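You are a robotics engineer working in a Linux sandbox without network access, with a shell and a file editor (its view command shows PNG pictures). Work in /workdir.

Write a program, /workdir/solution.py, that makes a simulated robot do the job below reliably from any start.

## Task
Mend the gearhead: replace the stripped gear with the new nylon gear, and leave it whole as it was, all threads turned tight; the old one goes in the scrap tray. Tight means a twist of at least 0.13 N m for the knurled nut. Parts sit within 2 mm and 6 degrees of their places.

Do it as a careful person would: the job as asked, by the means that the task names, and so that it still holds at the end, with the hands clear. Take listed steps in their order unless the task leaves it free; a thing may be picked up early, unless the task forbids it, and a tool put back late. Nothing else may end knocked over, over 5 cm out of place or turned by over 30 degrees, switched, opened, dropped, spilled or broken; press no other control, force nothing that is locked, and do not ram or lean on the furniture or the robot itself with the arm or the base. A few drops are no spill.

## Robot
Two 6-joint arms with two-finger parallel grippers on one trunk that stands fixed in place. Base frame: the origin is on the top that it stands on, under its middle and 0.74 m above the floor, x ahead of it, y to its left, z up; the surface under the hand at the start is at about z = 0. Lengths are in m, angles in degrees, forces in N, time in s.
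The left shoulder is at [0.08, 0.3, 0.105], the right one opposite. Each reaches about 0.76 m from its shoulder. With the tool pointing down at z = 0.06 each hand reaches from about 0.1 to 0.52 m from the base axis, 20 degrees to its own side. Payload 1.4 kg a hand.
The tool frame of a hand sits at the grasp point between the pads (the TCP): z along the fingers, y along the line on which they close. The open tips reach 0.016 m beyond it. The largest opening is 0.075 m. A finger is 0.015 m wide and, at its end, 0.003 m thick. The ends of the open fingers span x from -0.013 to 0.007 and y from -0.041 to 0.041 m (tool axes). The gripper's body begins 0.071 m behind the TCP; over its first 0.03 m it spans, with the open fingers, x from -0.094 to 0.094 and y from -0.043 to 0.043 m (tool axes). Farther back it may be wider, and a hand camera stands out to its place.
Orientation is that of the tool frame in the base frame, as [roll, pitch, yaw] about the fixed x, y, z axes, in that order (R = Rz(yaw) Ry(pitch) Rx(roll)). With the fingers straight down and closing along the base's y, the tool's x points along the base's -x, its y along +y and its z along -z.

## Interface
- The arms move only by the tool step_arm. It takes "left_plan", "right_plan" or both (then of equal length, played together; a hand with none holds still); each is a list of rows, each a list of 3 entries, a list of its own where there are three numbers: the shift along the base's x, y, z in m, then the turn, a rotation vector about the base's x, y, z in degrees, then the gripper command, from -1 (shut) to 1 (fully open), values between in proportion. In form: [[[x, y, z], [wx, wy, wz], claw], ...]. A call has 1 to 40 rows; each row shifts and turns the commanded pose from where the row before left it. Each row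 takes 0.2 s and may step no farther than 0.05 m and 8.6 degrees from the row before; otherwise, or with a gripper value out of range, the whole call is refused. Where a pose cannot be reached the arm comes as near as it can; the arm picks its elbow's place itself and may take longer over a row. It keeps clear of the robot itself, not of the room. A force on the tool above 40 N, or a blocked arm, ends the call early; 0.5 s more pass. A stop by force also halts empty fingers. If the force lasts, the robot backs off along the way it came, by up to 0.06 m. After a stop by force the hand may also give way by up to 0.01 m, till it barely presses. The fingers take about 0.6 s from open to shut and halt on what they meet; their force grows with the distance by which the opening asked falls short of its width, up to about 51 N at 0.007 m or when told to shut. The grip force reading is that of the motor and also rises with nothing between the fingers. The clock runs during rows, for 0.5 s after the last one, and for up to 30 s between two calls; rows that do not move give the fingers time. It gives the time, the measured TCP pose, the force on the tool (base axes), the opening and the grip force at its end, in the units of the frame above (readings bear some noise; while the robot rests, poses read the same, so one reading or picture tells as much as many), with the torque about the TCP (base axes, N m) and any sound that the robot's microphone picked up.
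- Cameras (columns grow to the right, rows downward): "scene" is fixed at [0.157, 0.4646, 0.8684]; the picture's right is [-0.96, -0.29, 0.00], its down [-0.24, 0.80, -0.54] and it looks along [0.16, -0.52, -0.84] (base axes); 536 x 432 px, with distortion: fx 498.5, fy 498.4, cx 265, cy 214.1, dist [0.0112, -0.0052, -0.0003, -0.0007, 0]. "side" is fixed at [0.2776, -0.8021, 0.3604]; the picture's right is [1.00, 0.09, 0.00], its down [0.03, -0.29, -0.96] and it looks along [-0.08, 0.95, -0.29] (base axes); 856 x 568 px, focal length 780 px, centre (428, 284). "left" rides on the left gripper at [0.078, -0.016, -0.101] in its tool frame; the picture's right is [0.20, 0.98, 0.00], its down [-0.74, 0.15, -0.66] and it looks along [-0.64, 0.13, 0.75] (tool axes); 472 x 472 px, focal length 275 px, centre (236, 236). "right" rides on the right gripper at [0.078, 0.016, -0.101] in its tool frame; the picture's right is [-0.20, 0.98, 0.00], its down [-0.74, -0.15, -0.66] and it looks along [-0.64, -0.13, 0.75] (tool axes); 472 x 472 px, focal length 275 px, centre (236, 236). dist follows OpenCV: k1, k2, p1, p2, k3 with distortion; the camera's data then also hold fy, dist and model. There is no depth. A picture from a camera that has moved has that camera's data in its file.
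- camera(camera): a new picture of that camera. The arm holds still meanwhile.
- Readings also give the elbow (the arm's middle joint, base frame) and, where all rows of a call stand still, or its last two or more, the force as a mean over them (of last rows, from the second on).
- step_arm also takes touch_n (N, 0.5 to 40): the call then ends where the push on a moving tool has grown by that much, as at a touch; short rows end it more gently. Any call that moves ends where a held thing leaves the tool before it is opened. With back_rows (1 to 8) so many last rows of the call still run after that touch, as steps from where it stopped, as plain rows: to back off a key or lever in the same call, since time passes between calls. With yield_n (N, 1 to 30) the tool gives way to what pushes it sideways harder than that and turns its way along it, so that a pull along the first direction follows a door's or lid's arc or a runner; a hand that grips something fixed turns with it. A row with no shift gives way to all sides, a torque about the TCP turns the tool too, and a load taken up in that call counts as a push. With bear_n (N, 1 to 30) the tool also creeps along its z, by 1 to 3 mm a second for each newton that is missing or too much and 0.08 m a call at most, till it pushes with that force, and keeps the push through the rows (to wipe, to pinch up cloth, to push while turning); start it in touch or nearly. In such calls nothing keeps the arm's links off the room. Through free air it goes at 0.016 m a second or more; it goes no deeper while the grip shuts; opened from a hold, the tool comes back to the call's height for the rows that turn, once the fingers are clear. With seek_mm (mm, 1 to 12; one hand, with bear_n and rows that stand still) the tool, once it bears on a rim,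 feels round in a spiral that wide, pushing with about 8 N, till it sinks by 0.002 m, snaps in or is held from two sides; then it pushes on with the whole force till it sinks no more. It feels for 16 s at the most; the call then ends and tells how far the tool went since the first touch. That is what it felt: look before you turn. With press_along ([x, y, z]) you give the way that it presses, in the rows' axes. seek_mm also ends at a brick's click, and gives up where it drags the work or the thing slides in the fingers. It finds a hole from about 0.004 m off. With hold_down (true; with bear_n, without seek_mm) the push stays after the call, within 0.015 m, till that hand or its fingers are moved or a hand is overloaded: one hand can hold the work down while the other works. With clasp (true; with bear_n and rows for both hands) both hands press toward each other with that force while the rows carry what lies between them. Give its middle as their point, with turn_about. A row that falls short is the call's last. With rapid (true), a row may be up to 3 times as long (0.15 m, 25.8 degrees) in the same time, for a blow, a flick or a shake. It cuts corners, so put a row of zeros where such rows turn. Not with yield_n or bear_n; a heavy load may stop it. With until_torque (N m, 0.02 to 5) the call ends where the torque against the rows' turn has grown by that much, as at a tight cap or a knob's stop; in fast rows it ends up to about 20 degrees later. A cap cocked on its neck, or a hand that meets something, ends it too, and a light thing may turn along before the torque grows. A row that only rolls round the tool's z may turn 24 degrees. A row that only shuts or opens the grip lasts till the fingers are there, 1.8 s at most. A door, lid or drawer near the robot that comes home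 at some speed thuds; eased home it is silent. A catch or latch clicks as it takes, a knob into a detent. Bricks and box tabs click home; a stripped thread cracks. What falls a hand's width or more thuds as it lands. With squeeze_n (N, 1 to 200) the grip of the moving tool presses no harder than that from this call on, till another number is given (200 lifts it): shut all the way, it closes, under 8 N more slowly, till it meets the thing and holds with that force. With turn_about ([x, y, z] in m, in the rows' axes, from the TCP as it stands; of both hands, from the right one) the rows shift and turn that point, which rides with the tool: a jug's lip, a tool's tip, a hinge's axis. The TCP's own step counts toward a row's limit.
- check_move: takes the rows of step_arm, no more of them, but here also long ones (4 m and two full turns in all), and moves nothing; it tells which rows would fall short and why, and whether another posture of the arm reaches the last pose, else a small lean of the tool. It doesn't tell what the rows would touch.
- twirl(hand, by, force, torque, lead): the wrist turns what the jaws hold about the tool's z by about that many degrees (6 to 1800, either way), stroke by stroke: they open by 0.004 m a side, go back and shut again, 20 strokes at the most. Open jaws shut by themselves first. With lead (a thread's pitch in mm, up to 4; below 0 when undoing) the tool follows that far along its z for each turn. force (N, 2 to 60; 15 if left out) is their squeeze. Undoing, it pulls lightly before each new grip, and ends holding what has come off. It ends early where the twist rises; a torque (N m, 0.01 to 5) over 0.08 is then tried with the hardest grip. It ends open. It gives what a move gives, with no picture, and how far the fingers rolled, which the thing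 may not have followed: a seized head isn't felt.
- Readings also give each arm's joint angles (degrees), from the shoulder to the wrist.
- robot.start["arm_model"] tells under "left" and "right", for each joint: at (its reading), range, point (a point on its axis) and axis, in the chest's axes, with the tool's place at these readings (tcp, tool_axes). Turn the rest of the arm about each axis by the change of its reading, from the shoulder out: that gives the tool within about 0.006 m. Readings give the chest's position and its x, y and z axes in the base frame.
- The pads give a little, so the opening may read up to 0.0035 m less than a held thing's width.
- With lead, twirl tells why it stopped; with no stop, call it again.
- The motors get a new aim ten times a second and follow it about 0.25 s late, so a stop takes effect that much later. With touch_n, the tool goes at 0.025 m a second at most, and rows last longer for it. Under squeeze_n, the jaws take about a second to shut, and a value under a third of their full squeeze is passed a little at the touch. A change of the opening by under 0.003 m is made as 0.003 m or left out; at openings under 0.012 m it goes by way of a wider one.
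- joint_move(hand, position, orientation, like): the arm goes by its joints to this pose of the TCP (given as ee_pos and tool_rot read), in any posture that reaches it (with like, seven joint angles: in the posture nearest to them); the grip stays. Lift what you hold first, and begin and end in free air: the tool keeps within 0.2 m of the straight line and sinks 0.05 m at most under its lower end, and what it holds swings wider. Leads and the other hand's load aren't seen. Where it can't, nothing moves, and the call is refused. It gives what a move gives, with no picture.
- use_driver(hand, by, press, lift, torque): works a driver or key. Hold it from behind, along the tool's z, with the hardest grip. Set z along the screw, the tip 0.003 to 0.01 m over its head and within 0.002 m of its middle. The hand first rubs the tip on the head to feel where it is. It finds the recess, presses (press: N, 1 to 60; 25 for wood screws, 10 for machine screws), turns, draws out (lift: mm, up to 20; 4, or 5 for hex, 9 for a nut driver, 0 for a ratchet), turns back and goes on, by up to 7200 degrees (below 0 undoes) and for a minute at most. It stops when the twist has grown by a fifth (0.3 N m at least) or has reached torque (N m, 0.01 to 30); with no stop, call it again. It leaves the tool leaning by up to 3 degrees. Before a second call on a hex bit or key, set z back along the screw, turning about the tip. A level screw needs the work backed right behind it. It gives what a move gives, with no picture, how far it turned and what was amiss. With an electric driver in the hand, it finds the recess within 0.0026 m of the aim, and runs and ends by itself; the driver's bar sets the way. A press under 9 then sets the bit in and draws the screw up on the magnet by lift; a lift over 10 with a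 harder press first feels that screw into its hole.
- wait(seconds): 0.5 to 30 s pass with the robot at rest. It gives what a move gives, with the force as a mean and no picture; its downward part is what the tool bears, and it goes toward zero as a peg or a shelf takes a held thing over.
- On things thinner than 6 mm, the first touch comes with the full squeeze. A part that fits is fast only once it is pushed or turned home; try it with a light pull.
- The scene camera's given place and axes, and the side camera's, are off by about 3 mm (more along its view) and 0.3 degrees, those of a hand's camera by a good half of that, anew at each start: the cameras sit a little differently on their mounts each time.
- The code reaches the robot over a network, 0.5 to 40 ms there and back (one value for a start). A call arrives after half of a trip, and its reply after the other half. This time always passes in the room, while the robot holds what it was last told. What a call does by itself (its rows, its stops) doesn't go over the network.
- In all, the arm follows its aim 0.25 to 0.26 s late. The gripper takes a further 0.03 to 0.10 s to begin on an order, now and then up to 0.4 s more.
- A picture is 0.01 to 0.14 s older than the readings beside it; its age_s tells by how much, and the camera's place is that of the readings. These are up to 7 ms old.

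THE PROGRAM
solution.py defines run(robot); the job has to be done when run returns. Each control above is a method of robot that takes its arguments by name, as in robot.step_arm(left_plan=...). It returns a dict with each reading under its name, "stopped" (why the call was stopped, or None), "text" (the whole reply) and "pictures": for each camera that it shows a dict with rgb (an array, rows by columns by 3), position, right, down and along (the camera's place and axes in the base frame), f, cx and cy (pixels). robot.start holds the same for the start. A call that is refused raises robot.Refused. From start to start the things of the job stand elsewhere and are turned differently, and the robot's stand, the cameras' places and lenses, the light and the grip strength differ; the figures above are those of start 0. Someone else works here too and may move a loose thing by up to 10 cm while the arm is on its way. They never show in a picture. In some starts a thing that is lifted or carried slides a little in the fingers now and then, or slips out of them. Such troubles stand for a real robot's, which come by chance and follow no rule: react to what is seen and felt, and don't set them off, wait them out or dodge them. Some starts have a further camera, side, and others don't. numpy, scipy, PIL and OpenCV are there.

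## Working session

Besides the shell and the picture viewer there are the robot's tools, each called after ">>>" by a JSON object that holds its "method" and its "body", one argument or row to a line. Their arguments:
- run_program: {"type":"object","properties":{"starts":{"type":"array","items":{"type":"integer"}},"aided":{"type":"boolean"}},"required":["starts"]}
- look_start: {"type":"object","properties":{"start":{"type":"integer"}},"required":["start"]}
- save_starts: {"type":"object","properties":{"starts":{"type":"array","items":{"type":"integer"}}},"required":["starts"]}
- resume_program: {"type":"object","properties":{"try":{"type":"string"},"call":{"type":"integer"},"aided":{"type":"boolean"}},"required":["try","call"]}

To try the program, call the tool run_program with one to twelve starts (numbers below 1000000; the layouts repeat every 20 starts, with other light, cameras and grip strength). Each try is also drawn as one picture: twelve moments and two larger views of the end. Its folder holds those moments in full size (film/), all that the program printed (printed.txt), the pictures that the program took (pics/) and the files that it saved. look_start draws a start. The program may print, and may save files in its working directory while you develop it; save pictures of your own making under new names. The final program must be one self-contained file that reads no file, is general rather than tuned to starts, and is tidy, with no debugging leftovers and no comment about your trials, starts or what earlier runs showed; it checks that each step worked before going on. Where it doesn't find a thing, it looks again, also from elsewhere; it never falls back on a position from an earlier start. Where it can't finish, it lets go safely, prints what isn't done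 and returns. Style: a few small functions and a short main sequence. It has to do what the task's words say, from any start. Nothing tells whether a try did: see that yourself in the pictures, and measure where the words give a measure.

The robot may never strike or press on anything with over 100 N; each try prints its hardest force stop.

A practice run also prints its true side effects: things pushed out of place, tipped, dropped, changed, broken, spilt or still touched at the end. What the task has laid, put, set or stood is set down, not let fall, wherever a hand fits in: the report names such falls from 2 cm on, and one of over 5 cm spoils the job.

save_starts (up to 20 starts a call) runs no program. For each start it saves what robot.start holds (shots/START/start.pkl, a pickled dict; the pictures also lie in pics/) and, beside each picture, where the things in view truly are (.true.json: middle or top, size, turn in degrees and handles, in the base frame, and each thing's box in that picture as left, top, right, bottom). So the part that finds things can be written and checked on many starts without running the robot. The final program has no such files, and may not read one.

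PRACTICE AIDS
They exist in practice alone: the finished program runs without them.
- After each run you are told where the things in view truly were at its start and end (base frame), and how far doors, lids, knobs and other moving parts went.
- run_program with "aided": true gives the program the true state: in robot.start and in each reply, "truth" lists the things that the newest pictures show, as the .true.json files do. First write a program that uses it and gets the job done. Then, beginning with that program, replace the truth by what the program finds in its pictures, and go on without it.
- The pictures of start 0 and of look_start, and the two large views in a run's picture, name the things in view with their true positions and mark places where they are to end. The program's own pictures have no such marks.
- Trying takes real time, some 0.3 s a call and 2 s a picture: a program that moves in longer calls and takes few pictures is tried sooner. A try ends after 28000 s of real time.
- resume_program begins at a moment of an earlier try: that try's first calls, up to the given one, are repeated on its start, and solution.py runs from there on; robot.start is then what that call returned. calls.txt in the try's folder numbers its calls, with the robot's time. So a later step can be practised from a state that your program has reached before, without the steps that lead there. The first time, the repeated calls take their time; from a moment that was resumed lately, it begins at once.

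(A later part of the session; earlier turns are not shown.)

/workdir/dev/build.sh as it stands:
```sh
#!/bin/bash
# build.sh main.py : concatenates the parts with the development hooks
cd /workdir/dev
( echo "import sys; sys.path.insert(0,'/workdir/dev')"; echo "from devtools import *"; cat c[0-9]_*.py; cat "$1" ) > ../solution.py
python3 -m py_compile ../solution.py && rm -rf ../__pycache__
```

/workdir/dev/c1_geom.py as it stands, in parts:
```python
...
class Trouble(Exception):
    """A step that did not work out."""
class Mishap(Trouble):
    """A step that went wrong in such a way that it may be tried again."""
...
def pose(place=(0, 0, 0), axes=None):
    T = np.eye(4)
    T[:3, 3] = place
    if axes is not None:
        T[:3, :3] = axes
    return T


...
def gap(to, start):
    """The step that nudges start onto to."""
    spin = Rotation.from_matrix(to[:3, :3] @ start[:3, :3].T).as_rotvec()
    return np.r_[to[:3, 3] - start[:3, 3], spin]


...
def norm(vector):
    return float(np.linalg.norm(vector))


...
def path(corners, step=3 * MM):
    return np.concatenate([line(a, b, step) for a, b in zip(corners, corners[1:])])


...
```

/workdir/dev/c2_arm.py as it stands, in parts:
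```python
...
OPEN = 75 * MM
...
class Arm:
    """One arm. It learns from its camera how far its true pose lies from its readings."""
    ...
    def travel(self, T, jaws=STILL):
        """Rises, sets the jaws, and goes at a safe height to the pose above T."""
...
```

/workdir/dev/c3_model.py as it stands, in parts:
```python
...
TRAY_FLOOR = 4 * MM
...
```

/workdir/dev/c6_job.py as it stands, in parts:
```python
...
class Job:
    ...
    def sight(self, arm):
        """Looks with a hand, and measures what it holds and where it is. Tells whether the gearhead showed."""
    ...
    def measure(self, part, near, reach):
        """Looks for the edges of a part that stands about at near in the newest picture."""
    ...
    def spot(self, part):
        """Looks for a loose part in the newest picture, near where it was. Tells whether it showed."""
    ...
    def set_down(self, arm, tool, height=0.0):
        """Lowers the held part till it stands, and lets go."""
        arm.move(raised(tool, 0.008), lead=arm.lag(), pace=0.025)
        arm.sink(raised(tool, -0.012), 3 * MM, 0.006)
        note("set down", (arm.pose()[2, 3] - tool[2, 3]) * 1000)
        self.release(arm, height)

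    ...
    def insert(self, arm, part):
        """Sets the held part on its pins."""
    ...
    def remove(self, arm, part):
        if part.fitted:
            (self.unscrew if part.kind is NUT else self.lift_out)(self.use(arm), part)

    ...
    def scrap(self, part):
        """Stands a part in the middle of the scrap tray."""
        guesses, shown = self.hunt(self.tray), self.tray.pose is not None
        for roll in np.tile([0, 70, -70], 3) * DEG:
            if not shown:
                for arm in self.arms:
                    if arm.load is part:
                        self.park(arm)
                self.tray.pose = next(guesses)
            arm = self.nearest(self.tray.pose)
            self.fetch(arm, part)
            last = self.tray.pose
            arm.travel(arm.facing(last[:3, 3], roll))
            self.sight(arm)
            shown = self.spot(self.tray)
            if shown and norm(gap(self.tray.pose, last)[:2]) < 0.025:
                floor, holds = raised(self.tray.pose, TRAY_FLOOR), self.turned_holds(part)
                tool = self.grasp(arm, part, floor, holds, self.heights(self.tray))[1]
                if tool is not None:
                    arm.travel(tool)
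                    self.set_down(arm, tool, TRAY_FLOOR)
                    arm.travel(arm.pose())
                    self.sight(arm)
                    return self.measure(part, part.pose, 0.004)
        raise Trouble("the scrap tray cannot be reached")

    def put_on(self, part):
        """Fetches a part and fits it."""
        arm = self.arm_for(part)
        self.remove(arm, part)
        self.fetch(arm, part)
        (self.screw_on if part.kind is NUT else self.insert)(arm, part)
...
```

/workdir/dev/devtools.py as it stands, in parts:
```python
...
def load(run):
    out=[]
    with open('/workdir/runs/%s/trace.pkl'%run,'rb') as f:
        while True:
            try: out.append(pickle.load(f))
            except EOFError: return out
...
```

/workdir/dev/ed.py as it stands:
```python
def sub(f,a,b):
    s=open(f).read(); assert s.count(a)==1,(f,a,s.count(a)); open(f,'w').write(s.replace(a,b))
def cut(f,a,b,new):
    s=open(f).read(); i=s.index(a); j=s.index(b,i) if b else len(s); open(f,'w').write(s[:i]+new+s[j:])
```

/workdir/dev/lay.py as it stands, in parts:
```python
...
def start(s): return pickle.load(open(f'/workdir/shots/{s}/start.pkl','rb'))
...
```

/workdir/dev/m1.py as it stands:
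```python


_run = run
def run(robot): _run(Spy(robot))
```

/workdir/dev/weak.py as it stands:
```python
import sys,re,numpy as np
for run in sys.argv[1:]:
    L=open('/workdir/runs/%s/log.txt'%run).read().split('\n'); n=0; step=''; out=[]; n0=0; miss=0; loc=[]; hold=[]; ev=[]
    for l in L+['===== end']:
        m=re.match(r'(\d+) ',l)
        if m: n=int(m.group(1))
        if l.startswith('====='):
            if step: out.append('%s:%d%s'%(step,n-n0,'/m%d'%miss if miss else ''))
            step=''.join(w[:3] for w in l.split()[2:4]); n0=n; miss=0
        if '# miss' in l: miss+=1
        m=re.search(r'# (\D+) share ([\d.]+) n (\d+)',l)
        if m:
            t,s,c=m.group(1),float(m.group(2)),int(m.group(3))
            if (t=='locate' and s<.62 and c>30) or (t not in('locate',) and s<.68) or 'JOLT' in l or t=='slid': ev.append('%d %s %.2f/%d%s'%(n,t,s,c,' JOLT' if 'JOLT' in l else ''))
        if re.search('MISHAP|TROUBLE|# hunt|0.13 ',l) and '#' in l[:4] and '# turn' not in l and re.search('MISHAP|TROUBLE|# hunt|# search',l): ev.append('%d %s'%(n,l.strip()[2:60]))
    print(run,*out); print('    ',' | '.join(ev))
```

```bash
cd /workdir/dev; python3 - <<'E'
from ed import *
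sub('c6_job.py','''                    arm.travel(tool)
                    self.set_down(arm, tool, TRAY_FLOOR)
                    arm.travel(arm.pose())
                    self.sight(arm)
                    return self.measure(part, part.pose, 0.004)
        raise Trouble("the scrap tray cannot be reached")
''','''                    arm.travel(tool)
                    self.set_down(arm, tool, TRAY_FLOOR)
                    return self.check_tray(arm, part)
        raise Trouble("the scrap tray cannot be reached")

    def check_tray(self, arm, part):
        """Makes sure that the tray is round the part that was just stood in it."""
        arm.travel(arm.pose())
        self.sight(arm)
        if self.spot(self.tray) and norm(gap(part.pose, self.tray.pose)[:2]) > 0.04:
            raise Mishap(f"the {part.name} has not ended in the tray")
''')
E
bash build.sh m1.py; cd /workdir; (python3 dev/fake.py 0 1 2 3 4 5 6 7 8 9 > /tmp/f1.txt 2>&1 &  python3 dev/fake.py 10 11 12 13 14 15 16 17 18 19 > /tmp/f2.txt 2>&1; wait); cat /tmp/f1.txt /tmp/f2.txt | cut -c1-260
```

```text
0 sim 754 pics 65 lean 5 cpu 10.8 nut:r0 nut:r0 nut:r0 nut:r0 cov:r0 out:r0 str:r0 str:l0 >new:r0 >out:r0 >cov:r0 >nut:r0 >nut:r0 >nut:r0 >nut:r0
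1 sim 755 pics 64 lean 8 cpu 11.3 nut:r0 nut:r0 nut:r0 nut:r0 cov:r0 out:r0 str:r0 str:l0 >new:r0 >out:r0 >cov:r0 >nut:r0 >nut:r0 >nut:r0 >nut:r0
2 sim 757 pics 65 lean 5 cpu 9.5 nut:l0 nut:l0 nut:r0 nut:r0 cov:r0 out:r0 str:r0 str:l0 >new:r0 >out:r0 >cov:r0 >nut:l0 >nut:l0 >nut:r0 >nut:r0
3 sim 759 pics 65 lean 5 cpu 12.6 nut:r0 nut:r0 nut:r0 nut:r0 cov:r0 out:r0 str:r0 str:l0 >new:r0 >out:r0 >cov:r0 >nut:r0 >nut:r0 >nut:r0 >nut:r0
4 sim 753 pics 65 lean 2 cpu 9.3 nut:r0 nut:r0 nut:l0 nut:l0 cov:r0 out:r0 str:r0 str:l0 >new:r0 >out:r0 >cov:r0 >nut:r0 >nut:r0 >nut:l0 >nut:l0
5 sim 751 pics 63 lean 5 cpu 12.8 nut:r0 nut:r0 nut:r0 nut:r0 cov:r0 out:r0 str:r0 str:l0 >new:r0 >out:r0 >cov:r0 >nut:r0 >nut:r0 >nut:r0 >nut:r0
6 sim 754 pics 65 lean 5 cpu 11.6 nut:r0 nut:r0 nut:r0 nut:r0 cov:r0 out:r0 str:r0 str:l0 >new:r0 >out:r0 >cov:r0 >nut:r0 >nut:r0 >nut:r0 >nut:r0
7 HUNT scrap tray sim 754 pics 65 lean 5 cpu 10.3 nut:r0 nut:r0 nut:r0 nut:r0 cov:r0 out:r0 str:r0 str:l0 >new:r0 >out:r0 >cov:r0 >nut:r0 >nut:r0 >nut:r0 >nut:r0
8 sim 746 pics 65 lean 5 cpu 11.0 nut:r0 nut:r0 nut:r0 nut:r0 cov:r0 out:r0 str:r0 str:l0 >new:r0 >out:r0 >cov:r0 >nut:r0 >nut:r0 >nut:r0 >nut:r0
9 sim 747 pics 65 lean 5 cpu 10.4 nut:r0 nut:r0 nut:r0 nut:r0 cov:r0 out:r0 str:r0 str:l0 >new:r0 >out:r0 >cov:r0 >nut:r0 >nut:r0 >nut:r0 >nut:r0
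10 sim 760 pics 65 lean 2 cpu 9.4 nut:r0 nut:r0 nut:l0 nut:l0 cov:r0 out:r0 str:r0 str:l0 >new:r0 >out:r0 >cov:r0 >nut:r0 >nut:r0 >nut:l0 >nut:l0
11 sim 760 pics 65 lean 5 cpu 12.1 nut:r0 nut:r0 nut:r0 nut:r0 cov:r0 out:r0 str:r0 str:l0 >new:r0 >out:r0 >cov:r0 >nut:r0 >nut:r0 >nut:r0 >nut:r0
12 sim 755 pics 65 lean 5 cpu 9.0 nut:r0 nut:r0 nut:l0 nut:l0 cov:r0 out:r0 str:r0 str:l0 >new:r0 >out:r0 >cov:r0 >nut:r0 >nut:r0 >nut:l0 >nut:l0
13 sim 755 pics 65 lean 5 cpu 11.6 nut:r0 nut:r0 nut:r0 nut:r0 cov:r0 out:r0 str:r0 str:l0 >new:r0 >out:r0 >cov:r0 >nut:r0 >nut:r0 >nut:r0 >nut:r0
14 sim 740 pics 65 lean 5 cpu 10.4 nut:r0 nut:r0 nut:r0 nut:r0 cov:r0 out:r0 str:r0 str:l0 >new:r0 >out:r0 >cov:r0 >nut:r0 >nut:r0 >nut:r0 >nut:r0
15 sim 751 pics 64 lean 11 cpu 9.8 nut:r0 nut:r0 nut:l0 nut:l0 cov:r0 out:r0 str:r0 str:l0 >new:r0 >out:r0 >cov:r0 >nut:r0 >nut:r0 >nut:l0 >nut:l0
16 sim 752 pics 65 lean 5 cpu 12.1 nut:r0 nut:r0 nut:r0 nut:r0 cov:r0 out:r0 str:r0 str:l0 >new:r0 >out:r0 >cov:r0 >nut:r0 >nut:r0 >nut:r0 >nut:r0
17 sim 749 pics 65 lean 5 cpu 11.9 nut:r0 nut:r0 nut:r0 nut:r0 cov:r0 out:r0 str:r0 str:l0 >new:r0 >out:r0 >cov:r0 >nut:r0 >nut:r0 >nut:r0 >nut:r0
18 sim 768 pics 65 lean 3 cpu 9.3 nut:l0 nut:l0 nut:r0 nut:r0 cov:r0 out:r0 str:r0 str:l0 >new:r0 >out:r0 >cov:r0 >nut:l0 >nut:l0 >nut:r0 >nut:r0
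19 sim 739 pics 65 lean 5 cpu 9.6 nut:r0 nut:r0 nut:r0 nut:r0 cov:r0 out:r0 str:r0 str:l0 >new:r0 >out:r0 >cov:r0 >nut:r0 >nut:r0 >nut:r0 >nut:r0
```

```bash
cd /workdir/dev; cat > m3.py <<'E'


# development only: opens the fingers on the way, to test the recovery
import lay
DROP = dict(share=None, step=None, plan=[])
_play, _carry, _do, _run = Arm.play, Job.carry, Job.do, run
def play(self, rows, **options):
    if self.load is not None and DROP['share'] is not None:
        k = min(int(DROP['share'] * len(rows)), len(rows) - 1); DROP['share'] = None
        wide = min(OPEN, self.load.width + 0.008)
        rows = rows[:k] + [(step, wide) for step, _ in rows[k:k + 1]] + [(np.zeros(6), wide)]
        log('@@@@@ injected drop of', self.load.name)
    return _play(self, rows, **options)
def carry(self, arm, tool):
    for entry in DROP['plan']:
        if entry[0] == DROP['step']:
            DROP['plan'].remove(entry); DROP['share'] = entry[1]; break
    return _carry(self, arm, tool)
def do(self, step, part):
    DROP['step'] = 0 if DROP['step'] is None else DROP['step'] + 1
    return _do(self, step, part)
Arm.play, Job.carry, Job.do = play, carry, do
# steps: 0-3 nuts off, 4 cover off, 5 output off, 6 old gear, 7 new gear, 8 output on, 9 cover on, 10-13 nuts on
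PLANS = {100: [(5, .8)], 101: [(5, .15)], 102: [(8, .4)], 103: [(8, .8)], 104: [(4, .5), (5, .5)], 105: [(9, .7), (8, .6)],
         106: [(0, .7), (2, .3)], 107: [(10, .5), (12, .85)], 109: [(6, .6), (7, .5)]}
def run(robot):
    key = np.array(robot.start['pictures']['scene']['position'])
    for s, plan in PLANS.items():
        if norm(np.array(lay.start(s)['pictures']['scene']['position']) - key) < 1e-6:
            DROP['plan'] = list(plan); log('plan', s, plan)
    _run(Spy(robot))
E
cat lay.py; bash build.sh m3.py; python3 -c "
import sys; sys.path.insert(0,'/workdir/dev'); import lay
for s in (0,20,100,101,120): 
    try: print(s, lay.start(s)['pictures']['scene']['position'])
    except Exception as e: print(s,e)
"
```

```text
import pickle,json,glob,numpy as np
def truth(s):
    T={}
    for f in glob.glob(f'/workdir/shots/{s}/pics/*.true.json'):
        j=json.load(open(f)); j=j['things'] if isinstance(j,dict) and 'things' in j else j
        for t in j:
            T[t['name']]=t
    return T
def start(s): return pickle.load(open(f'/workdir/shots/{s}/start.pkl','rb'))
if __name__=='__main__':
    for s in range(20):
        T=truth(s); g=np.array(T['gearhead cover']['centre'][:2]); n=np.array(T['new nylon gear']['centre'][:2]); t=np.array(T['scrap tray']['centre'][:2]); l=T['gearhead leaflet']
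        rr=lambda p:'%.2f/%.2f'%(np.hypot(*(p-[.06,.3])),np.hypot(*(p-[.06,-.3])))
        print(s,'G',g,rr(g),'new',n,'rel',((n-g)*1000).round(),rr(n),'tray',t,int(T['scrap tray']['yaw']),rr(t),'leaf',np.round(np.array(l['centre'][:2])-g,2),int(l['yaw']))
0 [0.157  0.4646 0.8684]
20 [Errno 2] No such file or directory: '/workdir/shots/20/start.pkl'
100 [0.0738 0.4872 0.8308]
101 [-0.3298  0.3811  0.623 ]
120 [0.0081 0.135  0.9601]
```

>>> {"method": "run_program", "body": {
  "starts": [100,101,102,103,104,105,106,107,108,109,111,129],
  "aided": true
}}

```text
start 100: the program ran to its end; ended at 955 s after 765 calls; force stops 0; side effects: none; picture: runs/021_start100/film.png
truly, at the start (base frame, m): gearhead cover middle [0.32, -0.08, 0.041], turned -90.0 degrees; new nylon gear middle [0.258, -0.239, 0.008], turned -179.0 degrees; output gear middle [0.32, -0.11, 0.051], turned -90.0 degrees; knurled nut middle [0.3, -0.021, 0.06], turned -90.0 degrees; knurled nut middle [0.34, -0.021, 0.06], turned -90.0 degrees; knurled nut middle [0.3, -0.139, 0.06], turned -90.0 degrees; knurled nut middle [0.339, -0.139, 0.06], turned -90.0 degrees; scrap top [0.481, 0.233, 0.004], turned -128.0 degrees; scrap tray middle [0.481, 0.233, 0.018], turned -128.0 degrees; parts tray middle [0.39, -0.41, 0.01], turned -90.0 degrees; gearhead leaflet middle [0.548, -0.09, 0.133], turned -102.0 degrees; taped stock carton middle [0.695, -0.53, 0.055], turned -94.0 degrees
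truly, at the end (base frame, m): gearhead cover middle [0.32, -0.081, 0.041], turned -90.0 degrees; output gear middle [0.32, -0.11, 0.051], turned -123.0 degrees; knurled nut middle [0.3, -0.021, 0.059], turned 94.0 degrees; knurled nut middle [0.34, -0.021, 0.059], turned 98.0 degrees; knurled nut middle [0.3, -0.139, 0.059], turned 91.0 degrees; knurled nut middle [0.339, -0.139, 0.059], turned 89.0 degrees; stripped gear middle [0.481, 0.234, 0.012], turned -40.0 degrees; scrap top [0.481, 0.233, 0.004], turned -128.0 degrees; parts tray middle [0.39, -0.41, 0.01], turned -90.0 degrees; scrap tray middle [0.481, 0.233, 0.018], turned -128.0 degrees; gearhead leaflet middle [0.55, -0.09, 0.133], turned -102.0 degrees
The output gear has slipped from the fingers; trying again

start 101: the program ran to its end; ended at 954 s after 765 calls; force stops 0; side effects: none; picture: runs/021_start101/film.png
truly, at the start (base frame, m): gearhead cover middle [0.27, -0.08, 0.041], turned -90.0 degrees; new nylon gear middle [0.372, 0.007, 0.008], turned -176.0 degrees; output gear middle [0.27, -0.11, 0.051], turned -90.0 degrees; knurled nut middle [0.25, -0.021, 0.06], turned -90.0 degrees; knurled nut middle [0.29, -0.021, 0.06], turned -90.0 degrees; knurled nut middle [0.25, -0.139, 0.06], turned -90.0 degrees; knurled nut middle [0.289, -0.139, 0.06], turned -90.0 degrees; scrap top [0.209, 0.162, 0.004], turned -56.0 degrees; parts tray middle [0.34, -0.41, 0.01], turned -90.0 degrees; scrap tray middle [0.209, 0.162, 0.018], turned -56.0 degrees; gearhead leaflet middle [0.578, -0.012, 0.133], turned -77.0 degrees; taped stock carton middle [0.645, -0.53, 0.055], turned -94.0 degrees
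truly, at the end (base frame, m): gearhead cover middle [0.27, -0.08, 0.041], turned -90.0 degrees; brass gear middle [0.27, -0.05, 0.031], turned -90.0 degrees; new nylon gear middle [0.27, -0.08, 0.039], turned -146.0 degrees; output gear middle [0.27, -0.11, 0.051], turned -131.0 degrees; knurled nut middle [0.251, -0.021, 0.059], turned 95.0 degrees; knurled nut middle [0.29, -0.021, 0.059], turned 90.0 degrees; knurled nut middle [0.251, -0.139, 0.059], turned 92.0 degrees; knurled nut middle [0.29, -0.139, 0.059], turned 106.0 degrees; stripped gear middle [0.213, 0.161, 0.012], turned -55.0 degrees; scrap top [0.209, 0.162, 0.004], turned -56.0 degrees; parts tray middle [0.34, -0.41, 0.01], turned -90.0 degrees; scrap tray middle [0.209, 0.162, 0.018], turned -56.0 degrees; taped stock carton middle [0.645, -0.53, 0.055], turned -94.0 degrees; gearhead leaflet middle [0.578, -0.012, 0.133], turned -77.0 degrees
The output gear has slipped from the fingers; trying again

start 102: the program ran to its end; ended at 938 s after 751 calls; force stops 0; side effects: none; picture: runs/021_start102/film.png
truly, at the start (base frame, m): gearhead cover middle [0.32, -0.03, 0.041], turned -90.0 degrees; new nylon gear middle [0.277, -0.213, 0.008], turned 15.0 degrees; output gear middle [0.32, -0.06, 0.051], turned -90.0 degrees; knurled nut middle [0.3, 0.029, 0.06], turned -90.0 degrees; knurled nut middle [0.34, 0.029, 0.06], turned -90.0 degrees; knurled nut middle [0.3, -0.089, 0.06], turned -90.0 degrees; knurled nut middle [0.339, -0.089, 0.06], turned -90.0 degrees; scrap top [0.337, 0.3, 0.004], turned -68.0 degrees; scrap tray middle [0.337, 0.3, 0.018], turned -68.0 degrees; parts tray middle [0.39, -0.36, 0.01], turned -90.0 degrees; gearhead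 leaflet middle [0.627, -0.024, 0.133], turned -75.0 degrees; taped stock carton middle [0.695, -0.48, 0.055], turned -94.0 degrees
truly, at the end (base frame, m): gearhead cover middle [0.319, -0.03, 0.041], turned -90.0 degrees; new nylon gear middle [0.32, -0.03, 0.039], turned 76.0 degrees; output gear middle [0.32, -0.06, 0.051], turned -84.0 degrees; knurled nut middle [0.301, 0.029, 0.059], turned 90.0 degrees; knurled nut middle [0.34, 0.029, 0.059], turned 92.0 degrees; knurled nut middle [0.3, -0.089, 0.059], turned 87.0 degrees; knurled nut middle [0.339, -0.089, 0.059], turned 88.0 degrees; stripped gear middle [0.338, 0.302, 0.012], turned -40.0 degrees; scrap top [0.337, 0.3, 0.004], turned -68.0 degrees; scrap tray middle [0.337, 0.3, 0.018], turned -68.0 degrees; parts tray middle [0.39, -0.36, 0.01], turned -90.0 degrees
The output gear has slipped from the fingers; trying again

start 103: the program ran to its end; ended at 984 s after 794 calls; force stops 0; side effects: none; picture: runs/021_start103/film.png
truly, at the start (base frame, m): gearhead cover middle [0.22, -0.13, 0.041], turned -90.0 degrees; new nylon gear middle [0.3, -0.22, 0.008], turned -164.0 degrees; output gear middle [0.22, -0.16, 0.051], turned -90.0 degrees; knurled nut middle [0.2, -0.071, 0.06], turned -90.0 degrees; knurled nut middle [0.24, -0.071, 0.06], turned -90.0 degrees; knurled nut middle [0.2, -0.189, 0.06], turned -90.0 degrees; knurled nut middle [0.239, -0.189, 0.06], turned -90.0 degrees; scrap top [0.245, 0.064, 0.004], turned -121.0 degrees; parts tray middle [0.29, -0.46, 0.01], turned -90.0 degrees; scrap tray middle [0.245, 0.064, 0.018], turned -121.0 degrees; gearhead leaflet middle [0.512, -0.017, 0.133], turned -78.0 degrees; taped stock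 carton middle [0.595, -0.58, 0.055], turned -94.0 degrees
truly, at the end (base frame, m): gearhead cover middle [0.22, -0.13, 0.041], turned -90.0 degrees; brass gear middle [0.22, -0.101, 0.031], turned -90.0 degrees; new nylon gear middle [0.22, -0.129, 0.039], turned -104.0 degrees; output gear middle [0.22, -0.16, 0.051], turned -109.0 degrees; knurled nut middle [0.201, -0.071, 0.059], turned 90.0 degrees; knurled nut middle [0.24, -0.071, 0.059], turned 92.0 degrees; knurled nut middle [0.201, -0.189, 0.059], turned 94.0 degrees; knurled nut middle [0.24, -0.189, 0.059], turned 92.0 degrees; stripped gear middle [0.243, 0.064, 0.012], turned -75.0 degrees; scrap top [0.245, 0.065, 0.004], turned -121.0 degrees; parts tray middle [0.29, -0.46, 0.01], turned -90.0 degrees; scrap tray middle [0.245, 0.065, 0.018], turned -121.0 degrees; gearhead leaflet middle [0.512, -0.017, 0.133], turned -78.0 degrees; taped stock carton middle [0.595, -0.58, 0.055], turned -94.0 degrees
The output gear has slipped from the fingers; trying again

start 104: the program ran to its end; ended at 1001 s after 817 calls; force stops 0; side effects: none; picture: runs/021_start104/film.png
truly, at the start (base frame, m): gearhead cover middle [0.27, 0.02, 0.041], turned -90.0 degrees; new nylon gear middle [0.093, 0.002, 0.008], turned 99.0 degrees; output gear middle [0.27, -0.01, 0.051], turned -90.0 degrees; knurled nut middle [0.25, 0.079, 0.06], turned -90.0 degrees; knurled nut middle [0.29, 0.079, 0.06], turned -90.0 degrees; knurled nut middle [0.25, -0.039, 0.06], turned -90.0 degrees; knurled nut middle [0.289, -0.039, 0.06], turned -90.0 degrees; scrap top [0.38, 0.342, 0.004], turned -61.0 degrees; scrap tray middle [0.38, 0.342, 0.018], turned -61.0 degrees; parts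 tray middle [0.34, -0.31, 0.01], turned -90.0 degrees; taped stock carton middle [0.645, -0.43, 0.055], turned -94.0 degrees; gearhead leaflet middle [0.573, -0.016, 0.133], turned -79.0 degrees
truly, at the end (base frame, m): gearhead cover middle [0.269, 0.02, 0.041], turned -90.0 degrees; new nylon gear middle [0.27, 0.021, 0.039], turned 104.0 degrees; output gear middle [0.27, -0.01, 0.051], turned -57.0 degrees; knurled nut middle [0.251, 0.079, 0.059], turned 113.0 degrees; knurled nut middle [0.29, 0.079, 0.059], turned 88.0 degrees; knurled nut middle [0.251, -0.039, 0.059], turned 93.0 degrees; knurled nut middle [0.29, -0.039, 0.059], turned 92.0 degrees; stripped gear middle [0.382, 0.343, 0.012], turned -16.0 degrees; scrap top [0.38, 0.342, 0.004], turned -61.0 degrees; parts tray middle [0.34, -0.31, 0.01], turned -90.0 degrees; scrap tray middle [0.38, 0.342, 0.018], turned -61.0 degrees; taped stock carton middle [0.645, -0.43, 0.055], turned -94.0 degrees; gearhead leaflet middle [0.578, -0.014, 0.133], turned -79.0 degrees
The cover has slipped from the fingers; trying again
The output gear has slipped from the fingers; trying again

start 105: the program ran to its end; ended at 1024 s after 806 calls; force stops 0; side effects: none; picture: runs/021_start105/film.png
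truly, at the start (base frame, m): gearhead cover middle [0.32, -0.13, 0.041], turned -90.0 degrees; new nylon gear middle [0.301, -0.271, 0.008], turned -166.0 degrees; output gear middle [0.32, -0.16, 0.051], turned -90.0 degrees; knurled nut middle [0.3, -0.071, 0.06], turned -90.0 degrees; knurled nut middle [0.34, -0.071, 0.06], turned -90.0 degrees; knurled nut middle [0.3, -0.189, 0.06], turned -90.0 degrees; knurled nut middle [0.339, -0.189, 0.06], turned -90.0 degrees; scrap top [0.426, 0.135, 0.004], turned -74.0 degrees; scrap tray middle [0.426, 0.135, 0.018], turned -74.0 degrees; gearhead leaflet middle [0.563, -0.184, 0.133], turned -93.0 degrees; parts tray middle [0.39, -0.46, 0.01], turned -90.0 degrees; taped stock carton middle [0.695, -0.58, 0.055], turned -94.0 degrees
truly, at the end (base frame, m): gearhead cover middle [0.32, -0.13, 0.041], turned -90.0 degrees; brass gear middle [0.32, -0.101, 0.031], turned -90.0 degrees; new nylon gear middle [0.32, -0.129, 0.039], turned -76.0 degrees; output gear middle [0.32, -0.16, 0.051], turned -57.0 degrees; knurled nut middle [0.301, -0.071, 0.059], turned 128.0 degrees; knurled nut middle [0.34, -0.071, 0.059], turned 88.0 degrees; knurled nut middle [0.301, -0.189, 0.059], turned 78.0 degrees; knurled nut middle [0.339, -0.189, 0.059], turned 89.0 degrees; stripped gear middle [0.426, 0.133, 0.012], turned -76.0 degrees; scrap top [0.426, 0.135, 0.004], turned -74.0 degrees; parts tray middle [0.39, -0.46, 0.01], turned -90.0 degrees; scrap tray middle [0.426, 0.135, 0.018], turned -74.0 degrees; gearhead leaflet middle [0.563, -0.184, 0.133], turned -93.0 degrees
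The output gear has slipped from the fingers; trying again
The cover has slipped from the fingers; trying again

start 106: the program ran to its end; ended at 166 s after 127 calls; force stops 0; side effects: none; picture: runs/021_start106/film.png
truly, at the start (base frame, m): gearhead cover middle [0.22, -0.13, 0.041], turned -90.0 degrees; new nylon gear middle [0.218, -0.327, 0.008], turned -65.0 degrees; output gear middle [0.22, -0.16, 0.051], turned -90.0 degrees; knurled nut middle [0.2, -0.071, 0.06], turned -90.0 degrees; knurled nut middle [0.24, -0.071, 0.06], turned -90.0 degrees; knurled nut middle [0.2, -0.189, 0.06], turned -90.0 degrees; knurled nut middle [0.239, -0.189, 0.06], turned -90.0 degrees; scrap top [0.227, 0.215, 0.004], turned -109.0 degrees; gearhead leaflet middle [0.467, -0.133, 0.133], turned -74.0 degrees; scrap tray middle [0.227, 0.215, 0.018], turned -109.0 degrees; parts tray middle [0.29, -0.46, 0.01], turned -90.0 degrees; taped stock carton middle [0.595, -0.58, 0.055], turned -94.0 degrees
truly, at the end (base frame, m): gearhead cover middle [0.22, -0.13, 0.041], turned -90.0 degrees; new nylon gear middle [0.218, -0.327, 0.008], turned -65.0 degrees; output gear middle [0.22, -0.16, 0.051], turned -90.0 degrees; knurled nut middle [0.201, -0.071, 0.06], turned -90.0 degrees; knurled nut middle [0.24, -0.071, 0.06], turned -90.0 degrees; knurled nut middle [0.28, -0.268, 0.007], turned -112.0 degrees; knurled nut middle [0.24, -0.189, 0.06], turned -90.0 degrees; scrap tray middle [0.227, 0.215, 0.018], turned -109.0 degrees; parts tray middle [0.29, -0.46, 0.01], turned -90.0 degrees; gearhead leaflet middle [0.468, -0.133, 0.133], turned -74.0 degrees; taped stock carton middle [0.595, -0.58, 0.055], turned -94.0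 degrees
The nut has slipped from the fingers; trying again
The right hand was stopped on its way; trying again
The right hand was stopped on its way; trying again
The right hand was stopped on its way; trying again
The right hand was stopped on its way; trying again
The right hand was stopped on its way; trying again
Stopped: the nut keeps going wrong. Not done: take off the nut, take off the nut, take off the nut, take off the nut, take off the cover, take off the output gear, take off the stripped gear, put on the new gear, put on the output gear, put on the cover, put on the nut, put on the nut, put on the nut, put on the nut.
The right hand is not clear yet: the right hand was stopped on its way
The right hand is not clear yet: the right hand was stopped on its way
The right hand is not clear yet: the right hand was stopped on its way

start 107: the program ran to its end; ended at 1148 s after 932 calls; force stops 2, the hardest at 43 N; side effects: gh parts was pushed out of place; picture: runs/021_start107/film.png
truly, at the start (base frame, m): gearhead cover middle [0.32, -0.08, 0.041], turned -90.0 degrees; new nylon gear middle [0.152, -0.1, 0.008], turned 56.0 degrees; output gear middle [0.32, -0.11, 0.051], turned -90.0 degrees; knurled nut middle [0.3, -0.021, 0.06], turned -90.0 degrees; knurled nut middle [0.34, -0.021, 0.06], turned -90.0 degrees; knurled nut middle [0.3, -0.139, 0.06], turned -90.0 degrees; knurled nut middle [0.339, -0.139, 0.06], turned -90.0 degrees; scrap top [0.428, 0.192, 0.004], turned -107.0 degrees; scrap tray middle [0.428, 0.192, 0.018], turned -107.0 degrees; parts tray middle [0.39, -0.41, 0.01], turned -90.0 degrees; gearhead leaflet middle [0.647, -0.122, 0.133], turned -86.0 degrees; taped stock carton middle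 [0.695, -0.53, 0.055], turned -94.0 degrees
truly, at the end (base frame, m): gearhead cover middle [0.32, -0.08, 0.041], turned -90.0 degrees; new nylon gear middle [0.32, -0.079, 0.039], turned 76.0 degrees; output gear middle [0.32, -0.11, 0.051], turned -97.0 degrees; knurled nut middle [0.305, -0.06, 0.06], turned 170.0 degrees; knurled nut middle [0.293, -0.264, 0.007], turned 52.0 degrees; knurled nut middle [0.3, -0.139, 0.059], turned 119.0 degrees; knurled nut middle [0.339, -0.139, 0.059], turned 85.0 degrees; stripped gear middle [0.435, 0.178, 0.012], turned -30.0 degrees; scrap top [0.428, 0.192, 0.004], turned -107.0 degrees; parts tray middle [0.441, -0.386, 0.01], turned -138.0 degrees; scrap tray middle [0.428, 0.192, 0.018], turned -107.0 degrees; gearhead leaflet middle [0.647, -0.122, 0.133], turned -86.0 degrees
The nut has slipped from the fingers; trying again
The right hand was stopped on its way; trying again
The nut has slipped from the fingers; trying again
The right hand was stopped on its way; trying again
The right hand was stopped on its way; trying again
The nut is not in the fingers; trying again
Stopped: the nut cannot be picked up. Not done: put on the nut, put on the nut.

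start 108: the program ran to its end; ended at 923 s after 749 calls; force stops 1, the hardest at 40 N; side effects: none; picture: runs/021_start108/film.png
truly, at the start (base frame, m): gearhead cover middle [0.32, -0.08, 0.041], turned -90.0 degrees; new nylon gear middle [0.329, -0.218, 0.008], turned -51.0 degrees; output gear middle [0.32, -0.11, 0.051], turned -90.0 degrees; knurled nut middle [0.3, -0.021, 0.06], turned -90.0 degrees; knurled nut middle [0.34, -0.021, 0.06], turned -90.0 degrees; knurled nut middle [0.3, -0.139, 0.06], turned -90.0 degrees; knurled nut middle [0.339, -0.139, 0.06], turned -90.0 degrees; scrap tray middle [0.284, 0.259, 0.018], turned -63.0 degrees; parts tray middle [0.39, -0.41, 0.01], turned -90.0 degrees; gearhead leaflet middle [0.583, -0.034, 0.133], turned -80.0 degrees; taped stock carton middle [0.695, -0.53, 0.055], turned -94.0 degrees
truly, at the end (base frame, m): gearhead cover middle [0.321, -0.08, 0.041], turned -90.0 degrees; new nylon gear middle [0.32, -0.08, 0.039], turned 6.0 degrees; output gear middle [0.32, -0.11, 0.051], turned -106.0 degrees; knurled nut middle [0.3, -0.021, 0.059], turned 93.0 degrees; knurled nut middle [0.34, -0.021, 0.059], turned 73.0 degrees; knurled nut middle [0.3, -0.139, 0.059], turned 83.0 degrees; knurled nut middle [0.339, -0.139, 0.059], turned 10.0 degrees; stripped gear middle [0.281, 0.258, 0.012], turned -50.0 degrees; scrap top [0.284, 0.259, 0.004], turned -63.0 degrees; scrap tray middle [0.284, 0.259, 0.018], turned -63.0 degrees; parts tray middle [0.39, -0.41, 0.01], turned -90.0 degrees; gearhead leaflet middle [0.583, -0.034, 0.133], turned -80.0 degrees
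The output gear has slipped from the fingers; trying again
The right hand was stopped on its way; trying again

start 109: the program ran to its end; ended at 778 s after 613 calls; force stops 0; side effects: none; picture: runs/021_start109/film.png
truly, at the start (base frame, m): gearhead cover middle [0.32, -0.08, 0.041], turned -90.0 degrees; new nylon gear middle [0.194, -0.077, 0.008], turned 61.0 degrees; output gear middle [0.32, -0.11, 0.051], turned -90.0 degrees; knurled nut middle [0.3, -0.021, 0.06], turned -90.0 degrees; knurled nut middle [0.34, -0.021, 0.06], turned -90.0 degrees; knurled nut middle [0.3, -0.139, 0.06], turned -90.0 degrees; knurled nut middle [0.339, -0.139, 0.06], turned -90.0 degrees; scrap top [0.272, 0.265, 0.004], turned -94.0 degrees; parts tray middle [0.39, -0.41, 0.01], turned -90.0 degrees; scrap tray middle [0.272, 0.265, 0.018], turned -94.0 degrees; gearhead leaflet middle [0.569, -0.093, 0.133], turned -101.0 degrees; taped stock carton middle [0.695, -0.53, 0.055], turned -94.0 degrees
truly, at the end (base frame, m): gearhead cover middle [0.277, -0.362, 0.017], turned 90.0 degrees; brass gear middle [0.32, -0.051, 0.031], turned -90.0 degrees; new nylon gear middle [0.194, -0.077, 0.008], turned 61.0 degrees; output gear middle [0.349, -0.267, 0.026], turned -180.0 degrees; knurled nut middle [0.318, -0.219, 0.007], turned 45.0 degrees; knurled nut middle [0.292, -0.259, 0.007], turned 51.0 degrees; knurled nut middle [0.269, -0.219, 0.007], turned 60.0 degrees; knurled nut middle [0.236, -0.171, 0.007], turned 126.0 degrees; stripped gear middle [0.428, -0.224, 0.008], turned -51.0 degrees; scrap top [0.272, 0.265, 0.004], turned -94.0 degrees; scrap tray middle [0.272, 0.265, 0.018], turned -94.0 degrees; parts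 tray middle [0.39, -0.41, 0.01], turned -90.0 degrees; gearhead leaflet middle [0.572, -0.093, 0.133], turned -101.0 degrees
The stripped gear has slipped from the fingers; trying again
Stopped: the stripped gear cannot be picked up. Not done: take off the stripped gear, put on the new gear, put on the output gear, put on the cover, put on the nut, put on the nut, put on the nut, put on the nut.

start 111: the program ran to its end; ended at 1160 s after 1069 calls; force stops 0; side effects: none; picture: runs/021_start111/film.png
truly, at the start (base frame, m): gearhead cover middle [0.22, -0.13, 0.041], turned -90.0 degrees; new nylon gear middle [0.237, -0.266, 0.008], turned 138.0 degrees; output gear middle [0.22, -0.16, 0.051], turned -90.0 degrees; knurled nut middle [0.2, -0.071, 0.06], turned -90.0 degrees; knurled nut middle [0.24, -0.071, 0.06], turned -90.0 degrees; knurled nut middle [0.2, -0.189, 0.06], turned -90.0 degrees; knurled nut middle [0.239, -0.189, 0.06], turned -90.0 degrees; scrap top [0.278, 0.099, 0.004], turned -105.0 degrees; gearhead leaflet middle [0.532, -0.149, 0.133], turned -100.0 degrees; parts tray middle [0.29, -0.46, 0.01], turned -90.0 degrees; scrap tray middle [0.278, 0.099, 0.018], turned -105.0 degrees; taped stock carton middle [0.595, -0.58, 0.055], turned -94.0 degrees
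truly, at the end (base frame, m): gearhead cover middle [0.114, -0.082, 0.02], turned -180.0 degrees; brass gear middle [0.22, -0.101, 0.031], turned -90.0 degrees; new nylon gear middle [0.22, -0.129, 0.039], turned -131.0 degrees; output gear middle [0.22, -0.16, 0.051], turned -20.0 degrees; knurled nut middle [0.282, -0.328, 0.007], turned 23.0 degrees; knurled nut middle [0.299, -0.184, 0.007], turned 61.0 degrees; knurled nut middle [0.29, -0.281, 0.007], turned 5.0 degrees; knurled nut middle [0.299, -0.234, 0.007], turned 50.0 degrees; stripped gear middle [0.275, 0.099, 0.012], turned -60.0 degrees; scrap top [0.278, 0.099, 0.004], turned -105.0 degrees; parts tray middle [0.29, -0.46, 0.01], turned -90.0 degrees; scrap tray middle [0.278, 0.099, 0.018], turned -105.0 degrees; gearhead leaflet middle [0.532, -0.149, 0.133], turned -100.0 degrees; taped stock carton middle [0.595, -0.58, 0.055], turned -94.0 degrees
The cover has slipped from the fingers; trying again
The cover has slipped from the fingers; trying again
Stopped: the cover cannot be picked up. Not done: put on the cover, put on the nut, put on the nut, put on the nut, put on the nut.

start 129: the program ran to its end; ended at 945 s after 733 calls; force stops 0; side effects: none; picture: runs/021_start129/film.png
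truly, at the start (base frame, m): gearhead cover middle [0.32, -0.08, 0.041], turned -90.0 degrees; new nylon gear middle [0.194, -0.077, 0.008], turned 61.0 degrees; output gear middle [0.32, -0.11, 0.051], turned -90.0 degrees; knurled nut middle [0.3, -0.021, 0.06], turned -90.0 degrees; knurled nut middle [0.34, -0.021, 0.06], turned -90.0 degrees; knurled nut middle [0.3, -0.139, 0.06], turned -90.0 degrees; knurled nut middle [0.339, -0.139, 0.06], turned -90.0 degrees; scrap top [0.272, 0.265, 0.004], turned -94.0 degrees; parts tray middle [0.39, -0.41, 0.01], turned -90.0 degrees; scrap tray middle [0.272, 0.265, 0.018], turned -94.0 degrees; gearhead leaflet middle [0.569, -0.093, 0.133], turned -101.0 degrees; taped stock carton middle [0.695, -0.53, 0.055], turned -94.0 degrees
truly, at the end (base frame, m): gearhead cover middle [0.32, -0.08, 0.041], turned -90.0 degrees; new nylon gear middle [0.32, -0.08, 0.039], turned 104.0 degrees; knurled nut middle [0.301, -0.021, 0.059], turned 90.0 degrees; knurled nut middle [0.34, -0.021, 0.059], turned 90.0 degrees; stripped gear middle [0.272, 0.266, 0.012], turned -60.0 degrees; scrap top [0.272, 0.265, 0.004], turned -94.0 degrees; scrap tray middle [0.272, 0.265, 0.018], turned -94.0 degrees; parts tray middle [0.39, -0.41, 0.01], turned -90.0 degrees; gearhead leaflet middle [0.569, -0.093, 0.133], turned -101.0 degrees
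```

```bash
cd /workdir; python3 dev/weak.py 021_start111 | cut -c1-3000; grep -n "MISHAP\|=====\|TROUBLE" runs/021_start111/log.txt | grep -v checkpoint
```

```text
021_start111 offnut:51 offnut:51 offnut:53 offnut:51 offcov:21 offout:22 offstr:44 onnew:41/m3 onout:32/m1 oncov:682
     114 locate 0.58/45 | 165 hold 0.42/10 | 165 slid 0.71/17 | 216 hold 0.62/15 | 218 hold 0.54/13 | 218 locate 0.60/85 | 258 hold 0.60/68 | 278 hold 0.58/85 | 367 hold 0.64/72 | 371 hold 0.54/61 | 386 hold 0.60/68 | 397 MISHAP the cover has slipped from the fingers | 402 search cover 0.13 0.99965346 | 402 cover 0.66/101 | 415 cover 0.49/78 | 415 search cover 0.13 0.99961555 | 415 cover 0.47/75 | 429 locate 0.68/112 JOLT | 445 cover 0.52/82 | 445 search cover 0.13 0.99964774 | 445 cover 0.51/81 | 447 locate 0.54/42 | 475 cover 0.53/84 | 475 search cover 0.13 0.99966675 | 475 cover 0.53/83 | 477 locate 0.58/45 | 489 locate 0.61/124 | 508 cover 0.43/68 | 508 search cover 0.13 0.99954563 | 508 cover 0.40/63 | 518 locate 0.55/36 | 539 cover 0.52/82 | 539 search cover 0.13 0.9996071 | 539 cover 0.50/79 | 541 locate 0.53/42 JOLT | 572 cover 0.49/77 | 572 search cover 0.13 0.99966675 | 572 cover 0.50/79 | 574 locate 0.61/40 JOLT | 594 locate 0.88/46 JOLT | 604 cover 0.54/86 | 604 search cover 0.13 0.9995854 | 604 cover 0.54/86 | 606 locate 0.59/45 JOLT | 618 locate 0.60/109 | 635 cover 0.49/78 | 635 search cover 0.13 0.99966675 | 635 cover 0.49/78 | 637 locate 0.53/35 | 658 locate 0.91/49 JOLT | 668 cover 0.43/68 | 668 search cover 0.13 0.99954563 | 668 cover 0.43/68 | 687 MISHAP the cover has slipped from the fingers | 691 cover 0.53/84 | 691 search cover 0.13 0.99966675 | 691 cover 0.51/80 | 712 locate 0.89/47 JOLT | 722 cover 0.41/65 | 722 search cover 0.13 0.99954563 | 722 cover 0.40/63 | 732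 locate 0.60/44 JOLT | 736 locate 0.56/106 | 743 locate 0.77/44 JOLT | 753 cover 0.53/84 | 753 search cover 0.13 0.99966675 | 753 cover 0.54/85 | 755 locate 0.59/41 JOLT | 757 locate 0.64/113 JOLT | 786 cover 0.51/81 | 786 search cover 0.13 0.99961245 | 786 cover 0.51/80 | 800 locate 0.60/118 | 816 cover 0.53/83 | 816 search cover 0.13 0.99966574 | 816 cover 0.52/82 | 818 locate 0.51/31 JOLT | 830 locate 0.61/115 | 849 cover 0.42/67 | 849 search cover 0.13 0.99954563 | 849 cover 0.42/66 | 859 locate 0.49/26 JOLT | 870 locate 0.84/48 JOLT | 880 cover 0.43/68 | 880 search cover 0.13 0.99954563 | 880 cover 0.43/68 | 890 locate 0.53/30 JOLT | 894 locate 0.61/116 | 912 cover 0.45/71 | 912 search cover 0.13 0.99954563 | 912 cover 0.44/70 | 926 locate 0.61/109 | 935 locate 0.89/47 JOLT | 944 cover 0.47/74 | 944 search cover 0.13 0.99964637 | 944 cover 0.44/70 | 946 locate 0.57/26 JOLT | 965 locate 0.93/38 JOLT | 975 cover 0.43/68 | 975 search cover 0.13 0.99954563 | 975 cover 0.42/67 | 998 locate 0.84/43 JOLT | 1008 cover 0.42/66 | 1008 search cover 0.13 0.99954563 | 1008 cover 0.42/67 | 1016 locate 0.67/114 JOLT | 1018 locate 0.58/26 JOLT | 1022 locate 0.58/99 | 1029 locate 0.95/40 JOLT | 1038 locate 0.58/62 | 1038 cover 0.52/82 | 1038 search cover 0.13 0.99966675 | 1038 cover 0.51/80 | 1040 locate 0.46/17 JOLT | 1059 locate 0.84/43 JOLT | 1067 TROUBLE the cover cannot be picked up
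43:===== take off nut
163:===== take off nut
280:===== take off nut
398:===== take off nut
510:===== take off cover
551:===== take off output gear
592:===== take off stripped gear
682:===== put on new gear
773:===== put on output gear
842:===== put on cover
864:  # MISHAP the cover has slipped from the fingers
1495:  # MISHAP the cover has slipped from the fingers
2326:  # TROUBLE the cover cannot be picked up
```

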